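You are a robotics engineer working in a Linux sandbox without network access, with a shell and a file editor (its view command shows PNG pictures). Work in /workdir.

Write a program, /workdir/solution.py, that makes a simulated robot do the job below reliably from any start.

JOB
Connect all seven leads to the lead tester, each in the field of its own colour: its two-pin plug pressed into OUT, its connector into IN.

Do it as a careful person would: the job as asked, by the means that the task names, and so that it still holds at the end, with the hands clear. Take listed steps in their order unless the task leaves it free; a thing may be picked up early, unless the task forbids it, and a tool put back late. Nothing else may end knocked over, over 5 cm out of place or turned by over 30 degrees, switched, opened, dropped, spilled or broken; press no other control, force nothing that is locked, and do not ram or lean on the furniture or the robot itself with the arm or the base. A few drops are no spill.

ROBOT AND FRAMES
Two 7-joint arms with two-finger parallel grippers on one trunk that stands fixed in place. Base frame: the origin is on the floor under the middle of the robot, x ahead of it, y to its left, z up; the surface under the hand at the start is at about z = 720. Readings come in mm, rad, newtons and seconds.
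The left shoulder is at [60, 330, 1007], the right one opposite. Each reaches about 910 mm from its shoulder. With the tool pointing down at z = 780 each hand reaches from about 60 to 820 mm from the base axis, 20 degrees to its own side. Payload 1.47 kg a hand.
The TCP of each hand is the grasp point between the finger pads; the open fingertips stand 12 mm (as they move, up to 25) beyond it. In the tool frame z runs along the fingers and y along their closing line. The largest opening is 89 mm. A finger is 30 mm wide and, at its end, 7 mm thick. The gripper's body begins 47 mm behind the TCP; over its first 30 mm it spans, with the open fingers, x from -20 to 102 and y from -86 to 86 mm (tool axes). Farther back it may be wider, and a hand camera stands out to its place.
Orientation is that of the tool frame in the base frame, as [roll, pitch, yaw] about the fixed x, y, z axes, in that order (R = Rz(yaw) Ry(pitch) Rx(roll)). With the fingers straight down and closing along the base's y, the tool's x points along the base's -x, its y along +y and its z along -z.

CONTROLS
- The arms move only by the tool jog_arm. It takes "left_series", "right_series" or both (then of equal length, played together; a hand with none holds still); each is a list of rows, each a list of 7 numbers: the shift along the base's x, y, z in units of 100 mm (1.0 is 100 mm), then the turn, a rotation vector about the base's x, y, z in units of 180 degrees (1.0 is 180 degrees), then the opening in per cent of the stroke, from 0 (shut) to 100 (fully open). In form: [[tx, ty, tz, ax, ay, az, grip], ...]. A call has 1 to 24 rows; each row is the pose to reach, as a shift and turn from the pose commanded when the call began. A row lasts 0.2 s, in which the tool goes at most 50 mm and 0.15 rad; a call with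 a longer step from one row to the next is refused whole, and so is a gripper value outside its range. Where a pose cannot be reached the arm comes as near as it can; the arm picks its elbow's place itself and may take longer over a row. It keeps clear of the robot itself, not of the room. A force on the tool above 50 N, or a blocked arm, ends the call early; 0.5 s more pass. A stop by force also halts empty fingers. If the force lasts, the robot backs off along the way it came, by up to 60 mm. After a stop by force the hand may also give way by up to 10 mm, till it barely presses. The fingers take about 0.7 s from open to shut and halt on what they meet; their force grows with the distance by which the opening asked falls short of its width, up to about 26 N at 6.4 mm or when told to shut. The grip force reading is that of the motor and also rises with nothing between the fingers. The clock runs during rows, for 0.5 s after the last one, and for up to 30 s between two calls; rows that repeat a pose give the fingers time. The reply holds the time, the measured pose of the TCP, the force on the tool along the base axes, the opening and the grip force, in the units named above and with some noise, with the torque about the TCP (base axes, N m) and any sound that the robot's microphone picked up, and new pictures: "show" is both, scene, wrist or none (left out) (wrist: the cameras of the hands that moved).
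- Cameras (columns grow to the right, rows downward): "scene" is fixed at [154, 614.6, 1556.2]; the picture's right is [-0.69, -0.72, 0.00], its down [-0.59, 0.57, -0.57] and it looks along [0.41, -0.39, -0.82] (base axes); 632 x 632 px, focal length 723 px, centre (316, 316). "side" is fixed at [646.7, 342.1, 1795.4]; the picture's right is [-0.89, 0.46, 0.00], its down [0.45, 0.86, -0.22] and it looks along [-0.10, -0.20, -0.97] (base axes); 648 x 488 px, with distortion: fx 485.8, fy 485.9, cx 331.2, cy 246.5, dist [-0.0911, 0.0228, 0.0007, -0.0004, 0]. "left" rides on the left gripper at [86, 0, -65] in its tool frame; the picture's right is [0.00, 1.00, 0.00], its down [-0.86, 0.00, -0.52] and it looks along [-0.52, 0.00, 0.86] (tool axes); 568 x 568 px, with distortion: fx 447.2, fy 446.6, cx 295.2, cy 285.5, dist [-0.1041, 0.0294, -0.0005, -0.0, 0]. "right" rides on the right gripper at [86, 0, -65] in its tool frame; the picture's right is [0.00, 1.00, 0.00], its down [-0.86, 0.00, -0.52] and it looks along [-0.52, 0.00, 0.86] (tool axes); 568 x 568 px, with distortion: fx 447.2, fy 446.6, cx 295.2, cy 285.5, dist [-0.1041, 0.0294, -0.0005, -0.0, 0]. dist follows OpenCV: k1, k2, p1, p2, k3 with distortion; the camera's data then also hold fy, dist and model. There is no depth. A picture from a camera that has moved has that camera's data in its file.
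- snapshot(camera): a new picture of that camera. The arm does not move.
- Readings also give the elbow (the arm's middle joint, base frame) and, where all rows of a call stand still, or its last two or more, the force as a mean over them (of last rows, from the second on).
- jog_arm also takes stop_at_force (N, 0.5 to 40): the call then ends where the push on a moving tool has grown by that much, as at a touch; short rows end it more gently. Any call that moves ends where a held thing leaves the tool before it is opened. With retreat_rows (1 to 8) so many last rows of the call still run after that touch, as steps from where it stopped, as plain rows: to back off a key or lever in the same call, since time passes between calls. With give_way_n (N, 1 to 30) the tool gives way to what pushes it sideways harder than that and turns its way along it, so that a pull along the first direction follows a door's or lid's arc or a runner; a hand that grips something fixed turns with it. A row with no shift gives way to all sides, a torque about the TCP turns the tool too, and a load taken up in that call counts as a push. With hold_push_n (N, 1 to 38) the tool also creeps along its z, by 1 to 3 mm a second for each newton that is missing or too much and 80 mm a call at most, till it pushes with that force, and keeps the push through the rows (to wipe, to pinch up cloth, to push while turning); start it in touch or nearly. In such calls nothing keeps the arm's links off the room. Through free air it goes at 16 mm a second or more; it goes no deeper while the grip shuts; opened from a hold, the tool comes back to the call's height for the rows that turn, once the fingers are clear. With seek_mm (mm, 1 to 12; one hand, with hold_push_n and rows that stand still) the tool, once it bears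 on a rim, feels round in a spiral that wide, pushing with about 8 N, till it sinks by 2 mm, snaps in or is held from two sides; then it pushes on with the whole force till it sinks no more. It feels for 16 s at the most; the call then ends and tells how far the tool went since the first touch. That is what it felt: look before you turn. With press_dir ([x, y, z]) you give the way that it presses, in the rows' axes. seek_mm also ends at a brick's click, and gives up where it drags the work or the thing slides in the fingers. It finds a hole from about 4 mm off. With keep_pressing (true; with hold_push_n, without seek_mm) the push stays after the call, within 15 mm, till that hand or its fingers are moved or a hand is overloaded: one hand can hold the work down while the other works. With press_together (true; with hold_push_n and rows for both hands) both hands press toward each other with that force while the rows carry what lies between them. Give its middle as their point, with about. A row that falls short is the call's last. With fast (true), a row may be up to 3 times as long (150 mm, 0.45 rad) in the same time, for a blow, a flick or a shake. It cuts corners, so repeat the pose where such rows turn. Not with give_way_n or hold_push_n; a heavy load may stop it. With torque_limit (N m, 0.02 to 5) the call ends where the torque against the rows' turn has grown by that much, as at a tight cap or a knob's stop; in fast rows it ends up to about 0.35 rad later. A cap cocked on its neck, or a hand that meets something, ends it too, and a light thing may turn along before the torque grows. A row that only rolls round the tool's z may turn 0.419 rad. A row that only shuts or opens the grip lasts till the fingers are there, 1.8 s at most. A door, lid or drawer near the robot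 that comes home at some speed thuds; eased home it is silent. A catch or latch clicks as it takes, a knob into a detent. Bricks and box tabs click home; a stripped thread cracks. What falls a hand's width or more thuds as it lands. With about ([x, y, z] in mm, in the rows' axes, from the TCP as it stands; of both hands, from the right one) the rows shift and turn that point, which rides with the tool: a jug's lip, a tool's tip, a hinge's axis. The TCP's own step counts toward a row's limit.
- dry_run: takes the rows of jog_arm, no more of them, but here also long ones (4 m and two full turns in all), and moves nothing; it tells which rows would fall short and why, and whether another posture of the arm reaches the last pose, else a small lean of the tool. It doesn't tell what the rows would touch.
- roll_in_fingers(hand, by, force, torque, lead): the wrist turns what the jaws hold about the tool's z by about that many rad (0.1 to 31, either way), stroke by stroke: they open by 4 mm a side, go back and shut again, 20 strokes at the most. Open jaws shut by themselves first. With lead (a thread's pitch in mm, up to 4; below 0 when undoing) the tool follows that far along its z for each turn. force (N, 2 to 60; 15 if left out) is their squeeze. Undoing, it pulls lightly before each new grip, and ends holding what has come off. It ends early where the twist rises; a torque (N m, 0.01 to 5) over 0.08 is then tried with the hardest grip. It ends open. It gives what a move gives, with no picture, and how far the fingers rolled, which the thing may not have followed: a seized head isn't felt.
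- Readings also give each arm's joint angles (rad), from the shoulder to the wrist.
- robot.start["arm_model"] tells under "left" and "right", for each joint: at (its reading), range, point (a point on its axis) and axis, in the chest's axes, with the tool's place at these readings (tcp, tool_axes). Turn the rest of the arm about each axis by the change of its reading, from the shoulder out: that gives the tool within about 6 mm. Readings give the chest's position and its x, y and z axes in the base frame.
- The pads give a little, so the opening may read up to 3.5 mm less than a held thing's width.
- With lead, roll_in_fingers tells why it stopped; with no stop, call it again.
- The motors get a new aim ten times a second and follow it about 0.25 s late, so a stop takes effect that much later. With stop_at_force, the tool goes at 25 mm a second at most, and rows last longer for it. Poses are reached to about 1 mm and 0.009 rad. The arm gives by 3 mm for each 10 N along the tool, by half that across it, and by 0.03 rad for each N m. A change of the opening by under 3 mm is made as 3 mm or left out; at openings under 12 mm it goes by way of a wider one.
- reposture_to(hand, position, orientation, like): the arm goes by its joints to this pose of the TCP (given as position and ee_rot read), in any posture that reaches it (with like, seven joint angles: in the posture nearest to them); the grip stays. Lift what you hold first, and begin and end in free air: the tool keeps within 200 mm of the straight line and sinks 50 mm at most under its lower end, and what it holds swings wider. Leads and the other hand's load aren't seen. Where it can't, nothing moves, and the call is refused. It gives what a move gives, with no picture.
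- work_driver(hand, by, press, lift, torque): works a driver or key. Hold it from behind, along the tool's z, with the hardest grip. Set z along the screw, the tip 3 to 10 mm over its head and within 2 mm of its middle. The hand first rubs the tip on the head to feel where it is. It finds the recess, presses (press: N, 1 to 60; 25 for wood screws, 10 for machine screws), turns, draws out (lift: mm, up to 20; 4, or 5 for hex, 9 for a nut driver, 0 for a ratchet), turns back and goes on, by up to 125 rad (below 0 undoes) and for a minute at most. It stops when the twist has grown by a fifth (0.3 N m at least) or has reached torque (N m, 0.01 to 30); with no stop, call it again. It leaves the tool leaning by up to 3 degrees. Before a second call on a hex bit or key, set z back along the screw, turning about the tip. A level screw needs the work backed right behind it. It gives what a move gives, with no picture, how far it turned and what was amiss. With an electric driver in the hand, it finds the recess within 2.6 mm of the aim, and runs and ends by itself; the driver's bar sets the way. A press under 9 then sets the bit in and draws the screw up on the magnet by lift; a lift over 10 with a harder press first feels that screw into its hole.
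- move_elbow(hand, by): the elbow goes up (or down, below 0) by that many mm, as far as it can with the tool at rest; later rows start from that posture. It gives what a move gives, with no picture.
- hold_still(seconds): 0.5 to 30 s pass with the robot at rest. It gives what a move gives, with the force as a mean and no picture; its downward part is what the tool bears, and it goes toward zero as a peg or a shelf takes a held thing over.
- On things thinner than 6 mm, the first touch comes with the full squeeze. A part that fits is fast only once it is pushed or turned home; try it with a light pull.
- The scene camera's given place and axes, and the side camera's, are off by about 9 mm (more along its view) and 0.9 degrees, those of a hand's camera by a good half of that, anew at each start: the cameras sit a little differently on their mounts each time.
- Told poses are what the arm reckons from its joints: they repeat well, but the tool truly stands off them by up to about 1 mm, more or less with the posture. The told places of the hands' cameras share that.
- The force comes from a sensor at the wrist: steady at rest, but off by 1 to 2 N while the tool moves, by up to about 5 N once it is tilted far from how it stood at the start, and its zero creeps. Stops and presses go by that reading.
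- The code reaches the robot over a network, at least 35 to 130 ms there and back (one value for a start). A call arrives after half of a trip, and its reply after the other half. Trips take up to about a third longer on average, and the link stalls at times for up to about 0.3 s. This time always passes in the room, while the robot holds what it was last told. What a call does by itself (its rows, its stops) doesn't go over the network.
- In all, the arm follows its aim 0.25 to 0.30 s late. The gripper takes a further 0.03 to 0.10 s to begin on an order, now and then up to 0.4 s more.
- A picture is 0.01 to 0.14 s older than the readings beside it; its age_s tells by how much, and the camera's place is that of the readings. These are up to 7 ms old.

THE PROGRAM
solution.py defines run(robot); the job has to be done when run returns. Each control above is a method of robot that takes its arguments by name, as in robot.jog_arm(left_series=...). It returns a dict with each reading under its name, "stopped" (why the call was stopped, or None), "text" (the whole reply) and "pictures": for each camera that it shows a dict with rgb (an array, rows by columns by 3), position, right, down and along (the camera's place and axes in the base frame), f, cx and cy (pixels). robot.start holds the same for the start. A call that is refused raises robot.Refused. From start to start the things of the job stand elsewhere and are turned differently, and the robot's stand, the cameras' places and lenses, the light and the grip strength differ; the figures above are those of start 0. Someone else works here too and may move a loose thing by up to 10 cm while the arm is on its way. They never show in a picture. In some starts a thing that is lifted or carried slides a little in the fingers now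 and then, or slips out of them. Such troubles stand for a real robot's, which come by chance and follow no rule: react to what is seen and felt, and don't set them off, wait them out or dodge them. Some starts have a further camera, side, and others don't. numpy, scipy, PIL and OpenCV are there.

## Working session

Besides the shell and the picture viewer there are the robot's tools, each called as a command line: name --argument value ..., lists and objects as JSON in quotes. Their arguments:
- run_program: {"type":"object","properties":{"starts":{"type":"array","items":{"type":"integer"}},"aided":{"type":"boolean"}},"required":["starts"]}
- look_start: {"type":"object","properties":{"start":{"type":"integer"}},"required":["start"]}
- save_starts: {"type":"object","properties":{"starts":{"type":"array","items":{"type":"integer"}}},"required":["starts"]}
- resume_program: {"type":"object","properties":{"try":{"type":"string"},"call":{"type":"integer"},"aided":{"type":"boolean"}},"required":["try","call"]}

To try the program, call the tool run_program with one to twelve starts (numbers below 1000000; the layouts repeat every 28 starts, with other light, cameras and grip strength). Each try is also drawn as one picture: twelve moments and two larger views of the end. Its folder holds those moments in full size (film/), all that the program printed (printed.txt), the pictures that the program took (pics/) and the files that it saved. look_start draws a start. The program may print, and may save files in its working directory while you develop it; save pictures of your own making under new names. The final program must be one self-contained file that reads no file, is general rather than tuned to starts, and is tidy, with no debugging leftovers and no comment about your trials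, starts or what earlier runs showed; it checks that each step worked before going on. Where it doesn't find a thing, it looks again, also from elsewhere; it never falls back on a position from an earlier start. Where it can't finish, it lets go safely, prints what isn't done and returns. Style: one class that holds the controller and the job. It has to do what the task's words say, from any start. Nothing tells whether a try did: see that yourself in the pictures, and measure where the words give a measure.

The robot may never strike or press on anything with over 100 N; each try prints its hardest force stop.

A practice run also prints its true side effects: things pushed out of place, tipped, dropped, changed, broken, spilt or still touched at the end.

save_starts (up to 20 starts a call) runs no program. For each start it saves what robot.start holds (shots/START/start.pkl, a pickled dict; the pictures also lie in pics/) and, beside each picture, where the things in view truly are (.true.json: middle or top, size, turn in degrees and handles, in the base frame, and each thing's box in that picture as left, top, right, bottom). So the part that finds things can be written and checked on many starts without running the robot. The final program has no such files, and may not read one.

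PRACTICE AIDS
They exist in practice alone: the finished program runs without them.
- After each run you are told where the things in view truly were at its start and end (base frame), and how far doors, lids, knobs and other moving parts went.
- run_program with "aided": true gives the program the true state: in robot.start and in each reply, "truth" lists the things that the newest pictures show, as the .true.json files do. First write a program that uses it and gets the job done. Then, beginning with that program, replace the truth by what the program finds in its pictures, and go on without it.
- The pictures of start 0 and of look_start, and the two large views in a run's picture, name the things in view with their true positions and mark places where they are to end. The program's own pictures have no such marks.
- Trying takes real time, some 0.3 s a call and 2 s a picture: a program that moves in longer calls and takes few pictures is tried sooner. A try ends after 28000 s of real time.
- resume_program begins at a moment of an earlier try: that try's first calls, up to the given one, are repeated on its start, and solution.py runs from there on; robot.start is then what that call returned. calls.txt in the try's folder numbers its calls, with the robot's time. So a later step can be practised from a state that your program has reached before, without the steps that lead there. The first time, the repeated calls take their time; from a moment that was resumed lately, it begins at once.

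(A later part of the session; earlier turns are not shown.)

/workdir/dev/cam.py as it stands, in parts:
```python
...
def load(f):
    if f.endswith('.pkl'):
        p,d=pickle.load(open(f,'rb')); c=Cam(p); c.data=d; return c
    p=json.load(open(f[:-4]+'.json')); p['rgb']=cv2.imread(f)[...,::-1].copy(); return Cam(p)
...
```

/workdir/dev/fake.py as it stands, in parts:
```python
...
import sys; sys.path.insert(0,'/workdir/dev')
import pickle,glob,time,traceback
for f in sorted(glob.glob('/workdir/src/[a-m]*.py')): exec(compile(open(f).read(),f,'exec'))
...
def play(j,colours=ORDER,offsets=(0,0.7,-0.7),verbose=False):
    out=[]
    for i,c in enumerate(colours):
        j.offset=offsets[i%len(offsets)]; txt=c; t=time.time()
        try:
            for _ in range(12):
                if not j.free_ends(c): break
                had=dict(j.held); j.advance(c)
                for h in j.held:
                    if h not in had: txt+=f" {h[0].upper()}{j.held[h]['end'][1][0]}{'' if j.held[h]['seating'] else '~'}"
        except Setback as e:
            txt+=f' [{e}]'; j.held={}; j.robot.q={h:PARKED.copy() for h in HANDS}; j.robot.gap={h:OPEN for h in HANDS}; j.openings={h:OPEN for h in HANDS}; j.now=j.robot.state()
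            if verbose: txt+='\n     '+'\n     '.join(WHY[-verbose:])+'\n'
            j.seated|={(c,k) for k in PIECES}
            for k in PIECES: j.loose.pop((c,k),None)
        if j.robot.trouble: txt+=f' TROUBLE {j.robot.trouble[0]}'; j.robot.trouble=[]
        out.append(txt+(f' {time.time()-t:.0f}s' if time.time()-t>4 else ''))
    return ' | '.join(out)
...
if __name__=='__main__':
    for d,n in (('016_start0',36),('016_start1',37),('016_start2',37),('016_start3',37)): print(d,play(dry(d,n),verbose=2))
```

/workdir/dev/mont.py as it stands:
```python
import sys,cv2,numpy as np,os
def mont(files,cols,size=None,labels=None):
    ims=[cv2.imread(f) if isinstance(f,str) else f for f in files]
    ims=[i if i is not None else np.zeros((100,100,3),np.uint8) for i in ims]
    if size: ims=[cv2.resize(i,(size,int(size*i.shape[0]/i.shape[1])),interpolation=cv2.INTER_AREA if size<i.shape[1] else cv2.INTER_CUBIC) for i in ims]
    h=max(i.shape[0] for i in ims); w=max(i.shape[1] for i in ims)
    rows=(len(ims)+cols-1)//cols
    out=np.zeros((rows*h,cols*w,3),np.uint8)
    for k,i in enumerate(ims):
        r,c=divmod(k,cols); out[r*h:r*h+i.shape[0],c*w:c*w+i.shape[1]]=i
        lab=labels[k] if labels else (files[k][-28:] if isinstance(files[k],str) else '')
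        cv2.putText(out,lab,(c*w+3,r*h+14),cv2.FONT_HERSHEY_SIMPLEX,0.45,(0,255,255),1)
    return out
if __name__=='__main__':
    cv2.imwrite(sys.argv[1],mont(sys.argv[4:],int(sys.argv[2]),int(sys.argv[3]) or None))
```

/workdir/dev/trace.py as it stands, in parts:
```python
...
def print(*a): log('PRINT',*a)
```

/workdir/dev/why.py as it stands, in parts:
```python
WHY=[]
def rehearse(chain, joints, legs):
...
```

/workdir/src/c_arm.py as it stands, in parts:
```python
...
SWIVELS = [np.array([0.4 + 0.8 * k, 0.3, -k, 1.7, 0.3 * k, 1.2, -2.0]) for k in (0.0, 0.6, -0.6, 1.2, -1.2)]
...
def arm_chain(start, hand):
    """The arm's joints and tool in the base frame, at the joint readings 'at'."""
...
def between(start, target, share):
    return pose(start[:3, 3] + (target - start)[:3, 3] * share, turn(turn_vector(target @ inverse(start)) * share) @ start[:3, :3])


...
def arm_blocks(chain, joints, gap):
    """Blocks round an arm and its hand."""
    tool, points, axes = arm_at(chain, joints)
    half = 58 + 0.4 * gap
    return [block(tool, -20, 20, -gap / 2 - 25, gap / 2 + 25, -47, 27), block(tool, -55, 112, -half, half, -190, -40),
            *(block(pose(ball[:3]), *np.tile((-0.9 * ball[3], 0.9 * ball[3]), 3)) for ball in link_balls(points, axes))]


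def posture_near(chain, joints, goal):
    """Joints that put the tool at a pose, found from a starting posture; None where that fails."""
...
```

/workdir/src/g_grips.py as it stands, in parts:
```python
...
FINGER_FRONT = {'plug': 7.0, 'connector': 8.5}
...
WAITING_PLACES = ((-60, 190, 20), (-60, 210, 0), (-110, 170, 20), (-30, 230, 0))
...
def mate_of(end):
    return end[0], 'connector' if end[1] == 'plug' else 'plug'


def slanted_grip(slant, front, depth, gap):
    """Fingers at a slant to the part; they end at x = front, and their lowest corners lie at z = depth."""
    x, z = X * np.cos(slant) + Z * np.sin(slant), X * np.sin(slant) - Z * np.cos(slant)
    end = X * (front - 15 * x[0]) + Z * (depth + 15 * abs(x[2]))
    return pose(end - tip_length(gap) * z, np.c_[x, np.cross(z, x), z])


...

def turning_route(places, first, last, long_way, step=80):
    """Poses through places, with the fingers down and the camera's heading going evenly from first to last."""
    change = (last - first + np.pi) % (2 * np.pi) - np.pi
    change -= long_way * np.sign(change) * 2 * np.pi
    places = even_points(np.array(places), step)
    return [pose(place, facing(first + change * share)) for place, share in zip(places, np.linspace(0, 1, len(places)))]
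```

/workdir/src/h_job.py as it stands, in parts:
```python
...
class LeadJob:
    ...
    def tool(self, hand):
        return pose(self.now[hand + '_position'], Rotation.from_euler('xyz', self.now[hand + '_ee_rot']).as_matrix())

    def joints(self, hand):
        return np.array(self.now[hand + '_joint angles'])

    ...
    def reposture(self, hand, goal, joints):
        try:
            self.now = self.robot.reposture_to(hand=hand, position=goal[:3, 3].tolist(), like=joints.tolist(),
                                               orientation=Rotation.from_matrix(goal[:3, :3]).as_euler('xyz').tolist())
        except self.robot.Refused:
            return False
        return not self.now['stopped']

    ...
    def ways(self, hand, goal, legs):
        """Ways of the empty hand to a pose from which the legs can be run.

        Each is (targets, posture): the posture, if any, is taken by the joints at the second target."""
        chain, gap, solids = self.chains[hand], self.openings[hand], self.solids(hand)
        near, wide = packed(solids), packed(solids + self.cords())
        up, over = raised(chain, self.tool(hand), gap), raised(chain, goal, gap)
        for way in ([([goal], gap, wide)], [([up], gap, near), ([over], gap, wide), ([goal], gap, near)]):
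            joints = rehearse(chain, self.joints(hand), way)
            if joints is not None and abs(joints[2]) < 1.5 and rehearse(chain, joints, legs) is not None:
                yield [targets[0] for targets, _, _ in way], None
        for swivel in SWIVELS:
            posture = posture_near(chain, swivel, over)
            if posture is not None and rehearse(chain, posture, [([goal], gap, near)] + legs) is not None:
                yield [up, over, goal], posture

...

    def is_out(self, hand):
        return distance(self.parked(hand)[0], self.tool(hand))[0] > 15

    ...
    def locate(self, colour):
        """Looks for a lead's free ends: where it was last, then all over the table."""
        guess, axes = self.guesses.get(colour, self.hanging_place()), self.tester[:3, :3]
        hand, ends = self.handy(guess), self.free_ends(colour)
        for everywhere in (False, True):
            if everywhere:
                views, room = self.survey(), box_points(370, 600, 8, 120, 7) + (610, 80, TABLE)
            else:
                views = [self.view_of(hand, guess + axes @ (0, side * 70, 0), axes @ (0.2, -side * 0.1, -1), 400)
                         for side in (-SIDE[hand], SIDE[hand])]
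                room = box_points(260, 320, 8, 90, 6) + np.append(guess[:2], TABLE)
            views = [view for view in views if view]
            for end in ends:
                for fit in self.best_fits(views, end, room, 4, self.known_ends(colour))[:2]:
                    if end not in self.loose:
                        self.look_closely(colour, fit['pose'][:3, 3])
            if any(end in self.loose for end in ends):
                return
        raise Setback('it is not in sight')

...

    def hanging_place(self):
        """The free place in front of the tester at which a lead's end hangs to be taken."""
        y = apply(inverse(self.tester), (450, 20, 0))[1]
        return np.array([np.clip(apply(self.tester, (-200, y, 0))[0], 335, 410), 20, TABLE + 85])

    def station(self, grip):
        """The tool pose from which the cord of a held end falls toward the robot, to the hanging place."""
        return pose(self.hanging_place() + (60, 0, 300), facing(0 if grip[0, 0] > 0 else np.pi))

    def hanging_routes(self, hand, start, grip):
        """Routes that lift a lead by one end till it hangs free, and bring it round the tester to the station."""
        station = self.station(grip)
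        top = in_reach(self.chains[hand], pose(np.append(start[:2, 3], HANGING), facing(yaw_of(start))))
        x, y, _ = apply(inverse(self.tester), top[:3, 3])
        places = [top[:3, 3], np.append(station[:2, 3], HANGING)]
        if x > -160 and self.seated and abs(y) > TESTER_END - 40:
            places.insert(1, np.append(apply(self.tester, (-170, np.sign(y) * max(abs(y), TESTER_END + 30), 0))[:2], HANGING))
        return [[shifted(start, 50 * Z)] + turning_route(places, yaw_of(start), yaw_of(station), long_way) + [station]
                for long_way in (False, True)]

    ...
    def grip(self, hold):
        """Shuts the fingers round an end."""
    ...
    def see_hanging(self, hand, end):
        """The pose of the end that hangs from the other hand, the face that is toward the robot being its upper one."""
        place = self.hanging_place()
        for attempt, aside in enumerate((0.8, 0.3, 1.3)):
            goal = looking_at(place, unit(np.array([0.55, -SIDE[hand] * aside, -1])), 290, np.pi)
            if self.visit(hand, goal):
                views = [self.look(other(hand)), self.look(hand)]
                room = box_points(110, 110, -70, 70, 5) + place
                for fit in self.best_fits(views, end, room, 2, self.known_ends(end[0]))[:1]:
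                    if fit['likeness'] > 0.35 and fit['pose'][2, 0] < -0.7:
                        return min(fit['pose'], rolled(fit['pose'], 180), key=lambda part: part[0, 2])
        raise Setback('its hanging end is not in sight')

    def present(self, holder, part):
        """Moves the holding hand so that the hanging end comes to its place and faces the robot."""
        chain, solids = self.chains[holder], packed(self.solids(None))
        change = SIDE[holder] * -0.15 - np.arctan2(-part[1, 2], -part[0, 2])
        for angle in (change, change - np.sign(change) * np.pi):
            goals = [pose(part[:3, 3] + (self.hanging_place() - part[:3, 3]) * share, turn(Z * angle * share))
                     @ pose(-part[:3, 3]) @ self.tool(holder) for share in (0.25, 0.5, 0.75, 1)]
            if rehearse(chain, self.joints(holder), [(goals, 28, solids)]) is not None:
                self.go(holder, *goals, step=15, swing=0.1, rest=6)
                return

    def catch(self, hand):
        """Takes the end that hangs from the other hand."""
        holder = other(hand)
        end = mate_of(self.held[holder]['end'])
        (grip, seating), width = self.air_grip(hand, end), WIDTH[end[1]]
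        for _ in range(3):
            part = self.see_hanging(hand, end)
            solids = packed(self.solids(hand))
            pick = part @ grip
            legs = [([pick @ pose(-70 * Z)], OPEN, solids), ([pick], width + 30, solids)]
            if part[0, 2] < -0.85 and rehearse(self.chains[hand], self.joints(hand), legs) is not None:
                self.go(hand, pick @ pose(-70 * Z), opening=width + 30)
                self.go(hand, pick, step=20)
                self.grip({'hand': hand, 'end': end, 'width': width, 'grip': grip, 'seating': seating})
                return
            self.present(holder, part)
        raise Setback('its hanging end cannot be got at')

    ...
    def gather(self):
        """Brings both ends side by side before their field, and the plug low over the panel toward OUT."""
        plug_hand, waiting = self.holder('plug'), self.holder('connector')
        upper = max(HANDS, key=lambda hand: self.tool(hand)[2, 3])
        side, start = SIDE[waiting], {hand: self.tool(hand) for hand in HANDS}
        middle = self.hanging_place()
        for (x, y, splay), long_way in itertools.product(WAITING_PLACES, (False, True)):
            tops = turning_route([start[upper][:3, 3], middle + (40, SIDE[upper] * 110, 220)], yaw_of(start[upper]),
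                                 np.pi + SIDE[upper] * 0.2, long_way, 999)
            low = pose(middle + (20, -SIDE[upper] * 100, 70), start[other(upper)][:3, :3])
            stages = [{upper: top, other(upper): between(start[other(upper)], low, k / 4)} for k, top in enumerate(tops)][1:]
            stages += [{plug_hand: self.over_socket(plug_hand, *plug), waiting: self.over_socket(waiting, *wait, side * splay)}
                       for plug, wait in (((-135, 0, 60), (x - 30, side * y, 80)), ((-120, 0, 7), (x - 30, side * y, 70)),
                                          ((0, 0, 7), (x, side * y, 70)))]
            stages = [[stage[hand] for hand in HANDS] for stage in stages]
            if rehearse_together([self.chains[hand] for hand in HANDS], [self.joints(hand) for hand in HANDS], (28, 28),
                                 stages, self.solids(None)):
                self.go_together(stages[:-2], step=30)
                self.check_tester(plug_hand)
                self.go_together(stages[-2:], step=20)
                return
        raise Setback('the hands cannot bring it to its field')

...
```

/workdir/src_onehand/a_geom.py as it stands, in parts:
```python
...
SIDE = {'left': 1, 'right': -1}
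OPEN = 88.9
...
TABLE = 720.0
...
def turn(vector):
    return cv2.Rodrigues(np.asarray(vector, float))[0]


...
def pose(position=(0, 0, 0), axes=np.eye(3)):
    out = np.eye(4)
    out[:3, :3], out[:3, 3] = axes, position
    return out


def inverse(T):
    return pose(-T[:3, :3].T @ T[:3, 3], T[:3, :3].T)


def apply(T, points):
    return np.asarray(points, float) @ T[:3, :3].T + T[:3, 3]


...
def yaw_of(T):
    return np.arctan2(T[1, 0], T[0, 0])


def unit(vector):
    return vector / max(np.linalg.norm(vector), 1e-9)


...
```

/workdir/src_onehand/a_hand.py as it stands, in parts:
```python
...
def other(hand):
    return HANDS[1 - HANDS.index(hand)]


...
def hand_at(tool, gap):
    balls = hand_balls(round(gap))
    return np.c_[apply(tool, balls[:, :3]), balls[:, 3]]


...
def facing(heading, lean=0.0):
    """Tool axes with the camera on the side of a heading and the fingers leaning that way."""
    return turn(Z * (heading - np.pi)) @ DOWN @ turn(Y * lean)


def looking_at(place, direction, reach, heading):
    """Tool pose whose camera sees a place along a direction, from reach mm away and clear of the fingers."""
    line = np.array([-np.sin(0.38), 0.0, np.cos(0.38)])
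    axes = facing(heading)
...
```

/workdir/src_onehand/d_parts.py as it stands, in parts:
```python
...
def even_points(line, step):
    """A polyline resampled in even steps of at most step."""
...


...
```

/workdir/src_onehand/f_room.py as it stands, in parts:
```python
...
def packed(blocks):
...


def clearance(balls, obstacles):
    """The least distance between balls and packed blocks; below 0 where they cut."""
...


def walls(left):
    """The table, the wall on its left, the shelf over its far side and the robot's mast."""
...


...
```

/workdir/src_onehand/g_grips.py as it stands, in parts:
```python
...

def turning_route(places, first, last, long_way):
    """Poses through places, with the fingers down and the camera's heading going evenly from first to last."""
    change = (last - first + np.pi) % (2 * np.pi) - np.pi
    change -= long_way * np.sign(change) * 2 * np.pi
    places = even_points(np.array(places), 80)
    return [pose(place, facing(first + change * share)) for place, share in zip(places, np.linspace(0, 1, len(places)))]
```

```bash
cd /workdir && python3 - <<'E'
h=open('src/h_job.py').read()
def rep(a,b,n=1):
    global h
    assert h.count(a)>=1,a
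    h=h.replace(a,b)
rep("abs(joints[2]) < 1.5","abs(joints[2]) < 0.7")
rep('''    def hanging_place(self):
        """The free place in front of the tester at which a lead's end hangs to be taken."""
        y = apply(inverse(self.tester), (450, 20, 0))[1]
        return np.array([np.clip(apply(self.tester, (-200, y, 0))[0], 335, 410), 20, TABLE + 85])

    def station(self, grip):
        """The tool pose from which the cord of a held end falls toward the robot, to the hanging place."""
        return pose(self.hanging_place() + (60, 0, 300), facing(0 if grip[0, 0] > 0 else np.pi))
''','''    def hanging_place(self, holder):
        """The free place in front of the tester at which a lead's end hangs to be taken."""
        y = apply(inverse(self.tester), (450, SIDE[holder] * 70, 0))[1]
        return np.array([np.clip(apply(self.tester, (-180, y, 0))[0], 350, 430), SIDE[holder] * 70, TABLE + 95])

    def station(self, hand, grip):
        """The tool pose from which the cord of a held end falls toward the robot, to the hanging place."""
        return pose(self.hanging_place(hand) + (60, 0, 300), facing(0 if grip[0, 0] > 0 else np.pi))
''')
rep("station = self.station(grip)","station = self.station(hand, grip)")
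rep("self.guesses.get(colour, self.hanging_place())","self.guesses.get(colour, apply(self.tester, -180 * X))")
rep("place = self.hanging_place()\n","place = self.hanging_place(other(hand))\n")
rep("(self.hanging_place() - part","(self.hanging_place(holder) - part")
rep("middle = self.hanging_place()","middle = self.hanging_place(upper)")
rep('''        for (x, y, splay), long_way in itertools.product(WAITING_PLACES, (False, True)):
            tops = turning_route([start[upper][:3, 3], middle + (40, SIDE[upper] * 110, 220)], yaw_of(start[upper]),
                                 np.pi + SIDE[upper] * 0.2, long_way, 999)
            low = pose(middle + (20, -SIDE[upper] * 100, 70), start[other(upper)][:3, :3])
            stages = [{upper: top, other(upper): between(start[other(upper)], low, k / 4)} for k, top in enumerate(tops)][1:]
''','''        tops = zip(np.linspace(start[upper][:3, 3], middle + (50, SIDE[upper] * 80, 220), 5),
                   np.linspace(yaw_of(start[upper]), -SIDE[upper] * 2.9, 5))
        low = pose(middle + (20, -SIDE[upper] * 130, 70), start[other(upper)][:3, :3])
        turning = [{upper: pose(place, facing(heading)), other(upper): between(start[other(upper)], low, k / 4)}
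                   for k, (place, heading) in enumerate(tops)][1:]
        for x, y, splay in WAITING_PLACES:
            stages = list(turning)
''')
rep('''        holder = other(hand)
        end = mate_of(self.held[holder]['end'])
''','''        holder = other(hand)
        end = mate_of(self.held[holder]['end'])
        self.straighten(holder)
''')
rep('''    def is_out(self, hand):''','''    def straighten(self, hand):
        """Brings the elbow over the line from the shoulder to the wrist; the tool keeps its pose."""
        posture = posture_near(self.chains[hand], SWIVELS[0], self.tool(hand))
        if posture is not None and abs(posture - self.joints(hand))[2] > 0.35 and abs(posture - self.joints(hand))[4:].max() < 2:
            self.reposture(hand, self.tool(hand), posture)

    def is_out(self, hand):''')
open('src/h_job.py','w').write(h)
g=open('src/g_grips.py').read()
g=g.replace("def turning_route(places, first, last, long_way, step=80):","def turning_route(places, first, last, long_way):").replace("even_points(np.array(places), step)","even_points(np.array(places), 80)")
open('src/g_grips.py','w').write(g)
f=open('dev/fake.py').read()
f=f.replace("WHY[-verbose:]","[w for w in WHY if w!='ok'][-verbose:]").replace("verbose=2","verbose=int(os.environ.get('V',3))").replace("import pickle,","import os,pickle,")
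open('dev/fake.py','w').write(f)
E
time python3 dev/fake.py
```

```text
016_start0 brown Lp~ [its hanging end cannot be got at]
     leg0.1 reach [373. -12. 955.] q=[-0.09, -0.48, 0.84, 2.55, 0.93, 0.59, 3.04] err=0.0
     leg0.2 touch [371.   2. 946.] block3 at [-110.    0.  900.] half [ 90.  70. 900.] ball264/267 [-125.  -84. 1197.   58.] by -44.0
     leg0.2 touch [371.   2. 946.] block3 at [-110.    0.  900.] half [ 90.  70. 900.] ball264/267 [-125.  -84. 1197.   58.] by -44.0
 | blue Lc [its hanging end cannot be got at]
     leg0.1 reach [384. -45. 983.] q=[1.2, -0.44, -0.61, 2.52, 0.33, 0.65, -3.01] err=0.0
     leg0.2 reach [370.   8. 942.] q=[-0.55, -1.06, 1.24, 2.47, 1.34, 0.98, 3.03] err=0.0
     leg0.2 reach [370.   8. 942.] q=[-0.55, -1.06, 1.24, 2.47, 1.34, 0.98, 3.03] err=0.0
 | white Rp [its hanging end cannot be got at]
     leg0.0 reach [ 401.   45. 1011.] q=[1.15, -0.41, -0.58, 2.41, 0.35, 0.75, -3.03] err=0.0
     leg0.1 reach [393.  14. 958.] q=[-0.18, -0.44, 0.87, 2.49, 0.91, 0.62, 3.05] err=0.0
     leg0.1 reach [393.  14. 958.] q=[-0.18, -0.44, 0.87, 2.49, 0.91, 0.62, 3.05] err=0.0
 | green Lp [its hanging end cannot be got at]
     leg0.1 reach [373. -12. 955.] q=[-0.09, -0.48, 0.84, 2.55, 0.93, 0.59, 3.05] err=0.0
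     leg0.2 touch [371.   2. 946.] block3 at [-110.    0.  900.] half [ 90.  70. 900.] ball264/267 [-125.  -84. 1197.   58.] by -44.0
     leg0.2 touch [371.   2. 946.] block3 at [-110.    0.  900.] half [ 90.  70. 900.] ball264/267 [-125.  -84. 1197.   58.] by -44.0
 | red Lc [its hanging end cannot be got at]
     leg0.1 reach [384. -45. 983.] q=[1.2, -0.44, -0.61, 2.52, 0.33, 0.65, -3.01] err=0.0
     leg0.2 reach [370.   8. 942.] q=[-0.55, -1.06, 1.24, 2.47, 1.34, 0.98, 3.03] err=0.0
     leg0.2 reach [370.   8. 942.] q=[-0.55, -1.06, 1.24, 2.47, 1.34, 0.98, 3.03] err=0.0
 | black Rp [its hanging end cannot be got at]
     leg0.0 reach [ 401.   45. 1011.] q=[1.15, -0.41, -0.58, 2.41, 0.35, 0.75, -3.03] err=0.0
     leg0.1 reach [393.  14. 958.] q=[-0.18, -0.44, 0.87, 2.49, 0.91, 0.62, 3.05] err=0.0
     leg0.1 reach [393.  14. 958.] q=[-0.18, -0.44, 0.87, 2.49, 0.91, 0.62, 3.05] err=0.0
 | grey Lp~ [its hanging end cannot be got at]
     leg0.1 reach [373. -12. 955.] q=[-0.09, -0.48, 0.84, 2.55, 0.93, 0.59, 3.04] err=0.0
     leg0.2 touch [371.   2. 946.] block3 at [-110.    0.  900.] half [ 90.  70. 900.] ball264/267 [-125.  -84. 1197.   58.] by -44.0
     leg0.2 touch [371.   2. 946.] block3 at [-110.    0.  900.] half [ 90.  70. 900.] ball264/267 [-125.  -84. 1197.   58.] by -44.0

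016_start1 brown Lp Rc | blue Lc Rp [the hands cannot bring it to its field]
     leg0.0 jump [358. 305. 923.] q=[0.83, -1.34, -0.7, 3.1, -1.32, 1.07, -1.91]
     leg0.0 reach [341. 253. 939.] q=[0.47, -1.16, -0.19, 3.11, -0.5, 0.69, -2.51] err=0.0
     leg0.0 reach [379. 327. 923.] q=[0.17, -0.94, -0.24, 3.12, -0.82, 0.41, -2.3] err=0.0
 | white Rp [its hanging end cannot be got at]
     leg0.2 touch [375.  -2. 946.] block3 at [-110.    0.  900.] half [ 90.  70. 900.] ball263/267 [-120.   84. 1203.   58.] by -44.0
     leg0.0 touch [388.  45. 983.] block51 at [521. 159. 875.] half [100.  90. 100.] ball57/267 [422. 142. 976.   3.] by -1.7
     leg0.2 touch [375.  -2. 946.] block3 at [-110.    0.  900.] half [ 90.  70. 900.] ball263/267 [-120.   84. 1203.   58.] by -44.1
 | green Lp Rc | red Lp Rc | black Rp [its hanging end cannot be got at]
     leg0.2 touch [375.  -2. 946.] block3 at [-110.    0.  900.] half [ 90.  70. 900.] ball263/267 [-120.   84. 1203.   58.] by -44.0
     leg0.0 touch [388.  45. 983.] block55 at [511. 206. 875.] half [100.  90. 100.] ball57/267 [422. 142. 976.   3.] by -1.7
     leg0.2 touch [375.  -2. 946.] block3 at [-110.    0.  900.] half [ 90.  70. 900.] ball263/267 [-120.   84. 1203.   58.] by -44.1
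 | grey Rp [its hanging end cannot be got at]
     leg0.2 touch [375.  -2. 946.] block3 at [-110.    0.  900.] half [ 90.  70. 900.] ball263/267 [-120.   84. 1203.   58.] by -44.0
     leg0.0 touch [388.  45. 983.] block56 at [511. 206. 875.] half [100.  90. 100.] ball57/267 [422. 142. 976.   3.] by -1.7
     leg0.2 touch [375.  -2. 946.] block3 at [-110.    0.  900.] half [ 90.  70. 900.] ball263/267 [-120.   84. 1203.   58.] by -44.1

016_start2 brown Lp~ Rc [the hands cannot bring it to its field]
     leg0.0 touch [418.  42. 813.] block0 at [650.   0. 360.] half [ 850. 1500.  360.] ball220/251 [317.  28. 705.   6.] by -21.2
     leg0.0 touch [418.  42. 813.] block0 at [650.   0. 360.] half [ 850. 1500.  360.] ball220/251 [317.  28. 705.   6.] by -21.2
     leg0.0 touch [418.  42. 813.] block0 at [650.   0. 360.] half [ 850. 1500.  360.] ball220/251 [317.  28. 705.   6.] by -21.2
 | blue Lc Rp [the hands cannot bring it to its field]
     leg0.0 jump [394. 301. 902.] q=[0.38, -0.75, -0.66, 3.03, -1.83, 0.2, -1.73]
     leg0.0 reach [355. 254. 918.] q=[0.97, -1.37, -1.15, 3.09, -1.55, 0.85, -2.32] err=20.3
     leg0.0 jump [424. 320. 902.] q=[-0.49, -0.47, 0.22, 3.08, -0.88, -0.39, -2.46]
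 | white Rp Lc | green Lp Rc | red Lp~ Rc [the hands cannot bring it to its field]
     leg0.0 jump [413. 174. 922.] q=[-0.25, -0.67, 0.79, 2.81, -2.08, 0.14, -0.38]
     leg0.0 jump [413. 174. 922.] q=[-0.25, -0.67, 0.79, 2.81, -2.08, 0.14, -0.38]
     leg0.0 jump [413. 174. 922.] q=[-0.25, -0.67, 0.79, 2.81, -2.08, 0.14, -0.38]
 | black Rp Lc | grey Rc Lp [the hands cannot bring it to its field]
     leg0.0 jump [ 380. -263.  902.] q=[0.54, -0.85, -0.54, 3.09, -1.65, 0.41, -1.65]
     leg0.0 reach [ 345. -218.  921.] q=[0.9, -1.28, -0.77, 3.14, -1.3, 0.77, -2.2] err=0.5
     leg0.0 reach [ 410. -284.  902.] q=[-0.56, -0.65, 0.42, 3.07, -1.13, -0.33, -1.99] err=3.4

016_start3 brown Lc~ [its hanging end cannot be got at]
     leg0.1 reach [392. -12. 956.] q=[-0.13, -0.41, 0.84, 2.5, 0.88, 0.59, 3.05] err=0.0
     leg0.2 reach [388.   8. 942.] q=[-0.6, -0.97, 1.27, 2.44, 1.31, 0.91, 3.01] err=0.0
     leg0.2 reach [388.   8. 942.] q=[-0.6, -0.97, 1.27, 2.44, 1.31, 0.91, 3.01] err=0.0
 | blue Lc [its hanging end cannot be got at]
     leg0.0 reach [ 401.  -45. 1011.] q=[1.15, -0.41, -0.58, 2.41, 0.35, 0.75, -3.03] err=0.0
     leg0.2 reach [388.   8. 942.] q=[-0.6, -0.97, 1.27, 2.44, 1.31, 0.91, 3.01] err=0.0
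     leg0.2 reach [388.   8. 942.] q=[-0.6, -0.97, 1.27, 2.44, 1.31, 0.91, 3.01] err=0.0
 | white Rp [its hanging end cannot be got at]
     leg0.0 reach [ 401.   45. 1011.] q=[1.15, -0.41, -0.58, 2.41, 0.35, 0.75, -3.03] err=0.0
     leg0.1 reach [393.  14. 958.] q=[-0.17, -0.43, 0.87, 2.49, 0.91, 0.62, 3.05] err=0.0
     leg0.1 reach [393.  14. 958.] q=[-0.17, -0.43, 0.87, 2.49, 0.91, 0.62, 3.05] err=0.0
 | green Lp [its hanging end cannot be got at]
     leg0.1 reach [391. -12. 955.] q=[-0.12, -0.42, 0.84, 2.52, 0.9, 0.57, 3.04] err=0.0
     leg0.1 reach [393. -14. 958.] q=[-0.17, -0.44, 0.87, 2.5, 0.91, 0.62, 3.05] err=0.0
     leg0.1 reach [393. -14. 958.] q=[-0.17, -0.44, 0.87, 2.5, 0.91, 0.62, 3.05] err=0.0
 | red Lp~ [its hanging end cannot be got at]
     leg0.4 reach [ 481.   40. 1115.] q=[0.45, 0.14, 0.17, 1.45, -0.02, 1.55, -3.05] err=0.1
     leg0.1 reach [393. -14. 958.] q=[-0.17, -0.44, 0.87, 2.5, 0.91, 0.62, 3.05] err=0.0
     leg0.1 reach [393. -14. 958.] q=[-0.17, -0.44, 0.87, 2.5, 0.91, 0.62, 3.05] err=0.0
 | black Rp [its hanging end cannot be got at]
     leg0.0 reach [ 401.   45. 1011.] q=[1.15, -0.41, -0.58, 2.41, 0.35, 0.75, -3.03] err=0.0
     leg0.1 reach [393.  14. 958.] q=[-0.17, -0.43, 0.87, 2.49, 0.91, 0.62, 3.05] err=0.0
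     leg0.1 reach [393.  14. 958.] q=[-0.17, -0.43, 0.87, 2.49, 0.91, 0.62, 3.05] err=0.0
 | grey Rp~ [its hanging end cannot be got at]
     leg0.1 reach [391.  12. 955.] q=[-0.12, -0.42, 0.85, 2.51, 0.89, 0.57, 3.04] err=0.0
     leg0.1 reach [393.  14. 958.] q=[-0.17, -0.43, 0.87, 2.49, 0.91, 0.62, 3.05] err=0.0
     leg0.1 reach [393.  14. 958.] q=[-0.17, -0.43, 0.87, 2.49, 0.91, 0.62, 3.05] err=0.0

real	0m34.161s
user	0m31.842s
sys	0m0.144s
```

```bash
cd /workdir && cat > dev/k10.py <<'E'
import sys; sys.path.insert(0,'dev')
from lib import *
exec(open('dev/why.py').read())
st=pickle.load(open('shots/0/start.pkl','rb')); ch=arm_chain(st,'left'); cr=arm_chain(st,'right')
room=walls(575)
g=slanted_grip(np.radians(45),FINGER_FRONT['connector'],-13,21)
def part(p,a): return pose(p,turn(Z*a)@np.c_[-Z,-Y,-X])
for y in (-70,-120):
  for dx,aside in ((0.55,0.8),(0.6,0.5),(0.8,0.4),(0.9,0.0),(0.8,-0.4)):
    for hd in (0,0.4,0.8):
        res=''
        for x in (350,390,430):
            p=np.array([x,y,815.]); A=pose(p+(60,0,300),facing(0)); qa=posture_near(cr,SWIVELS[0],A)
            obs=packed(room+arm_blocks(cr,qa,28))
            goal=looking_at(p,unit(np.array([dx,-aside,-1])),290,np.pi+hd)
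            q=posture_near(ch,SWIVELS[0],goal)
            if q is None: res+=' none  '; continue
            cl=clearance(hand_at(goal,OPEN),obs); cord=np.linalg.norm(hand_at(goal,OPEN)[:,:2]-p[:2],axis=1).min()
            res+=' '+''.join('+' if rehearse(ch,q,[([part(p,a)@g@pose(-70*Z),part(p,a)@g],51,obs)]) is not None else '.' for a in np.radians((-30,-15,0,15,30,45,60)))
        print(y,dx,aside,hd,res,None if q is None else (q.round(1).tolist(),round(cl),round(cord)))
E
python3 dev/k10.py
```

```text
-70 0.55 0.8 0  none   none   ....... ([0.5, -0.3, 0.0, 2.4, 0.7, 0.8, 3.0], 76, 69)
-70 0.55 0.8 0.4  none   none   none   None
-70 0.55 0.8 0.8  ....... none   none   None
-70 0.6 0.5 0  .....++ ...++++ ..+++++ ([0.6, -0.3, 0.1, 2.4, 0.4, 0.8, -2.8], 38, 46)
-70 0.6 0.5 0.4  ....... .....++ ...++++ ([0.5, -0.4, 0.1, 2.5, 0.6, 0.7, -2.7], 62, 52)
-70 0.6 0.5 0.8  ....... ....... .....++ ([0.6, -0.4, 0.0, 2.6, 0.9, 0.6, -2.7], 68, 77)
-70 0.8 0.4 0  ....+++ ...++++ ..+++++ ([0.6, -0.4, 0.2, 2.5, 0.1, 0.6, -2.5], 63, 65)
-70 0.8 0.4 0.4  ....... .....++ ...++++ ([0.6, -0.4, 0.2, 2.6, 0.4, 0.5, -2.4], 76, 59)
-70 0.8 0.4 0.8  ....... ....... ....... ([0.7, -0.5, 0.1, 2.7, 0.6, 0.3, -2.3], 87, 75)
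-70 0.9 0.0 0  .++++++ .++++++ .++++++ ([0.8, -0.1, 0.3, 2.1, -0.3, 1.0, -1.9], 85, 66)
-70 0.9 0.0 0.4  +++++++ +++++++ +++++++ ([0.7, -0.2, 0.3, 2.3, -0.2, 0.8, -1.7], 85, 67)
-70 0.9 0.0 0.8  .++++++ +++++++ +++++++ ([0.6, -0.4, 0.4, 2.5, -0.2, 0.6, -1.4], 100, 59)
-70 0.8 -0.4 0  +++++++ .++++++ .++++++ ([0.9, 0.4, 0.3, 1.5, -0.5, 1.5, -1.7], 63, 65)
-70 0.8 -0.4 0.4  +++++++ +++++++ +++++++ ([0.9, 0.2, 0.3, 1.7, -0.4, 1.3, -1.4], 63, 66)
-70 0.8 -0.4 0.8  +++++++ +++++++ +++++++ ([0.8, 0.0, 0.3, 2.0, -0.4, 1.1, -1.1], 82, 66)
-120 0.55 0.8 0  none   none   none   None
-120 0.55 0.8 0.4  none   none   none   None
-120 0.55 0.8 0.8  ....... none   none   None
-120 0.6 0.5 0  ..++.++ ..+++++ ..+++++ ([0.6, -0.2, 0.2, 2.3, 0.3, 0.7, -2.7], 38, 46)
-120 0.6 0.5 0.4  .....++ ..+++++ .++++++ ([0.6, -0.3, 0.2, 2.4, 0.6, 0.6, -2.6], 62, 52)
-120 0.6 0.5 0.8  ....... ....+++ .++++++ ([0.6, -0.3, 0.1, 2.5, 0.9, 0.5, -2.6], 68, 77)
-120 0.8 0.4 0  .+++.++ .++++++ .++++++ ([0.7, -0.2, 0.3, 2.3, 0.0, 0.6, -2.4], 63, 65)
-120 0.8 0.4 0.4  .....++ .++++++ .++++++ ([0.7, -0.3, 0.2, 2.5, 0.3, 0.5, -2.3], 76, 59)
-120 0.8 0.4 0.8  ....... ......+ ..++++. ([0.7, -0.4, 0.2, 2.6, 0.6, 0.3, -2.2], 87, 75)
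-120 0.9 0.0 0  ++++.++ +++++++ +++++++ ([0.8, 0.1, 0.3, 1.9, -0.4, 1.0, -1.8], 85, 66)
-120 0.9 0.0 0.4  ++++.++ +++++++ +++++++ ([0.8, -0.1, 0.3, 2.1, -0.3, 0.8, -1.6], 85, 67)
-120 0.9 0.0 0.8  ++++.++ +++++++ +++++++ ([0.7, -0.2, 0.4, 2.3, -0.3, 0.6, -1.3], 100, 59)
-120 0.8 -0.4 0  ++++.++ +++++++ +++++++ ([1.0, 0.6, 0.3, 1.2, -0.5, 1.6, -1.7], 63, 65)
-120 0.8 -0.4 0.4  ++++.++ +++++++ +++++++ ([1.0, 0.4, 0.3, 1.5, -0.5, 1.4, -1.4], 63, 66)
-120 0.8 -0.4 0.8  ++++.++ +++++++ +++++++ ([0.9, 0.2, 0.3, 1.8, -0.5, 1.1, -1.0], 82, 66)
```

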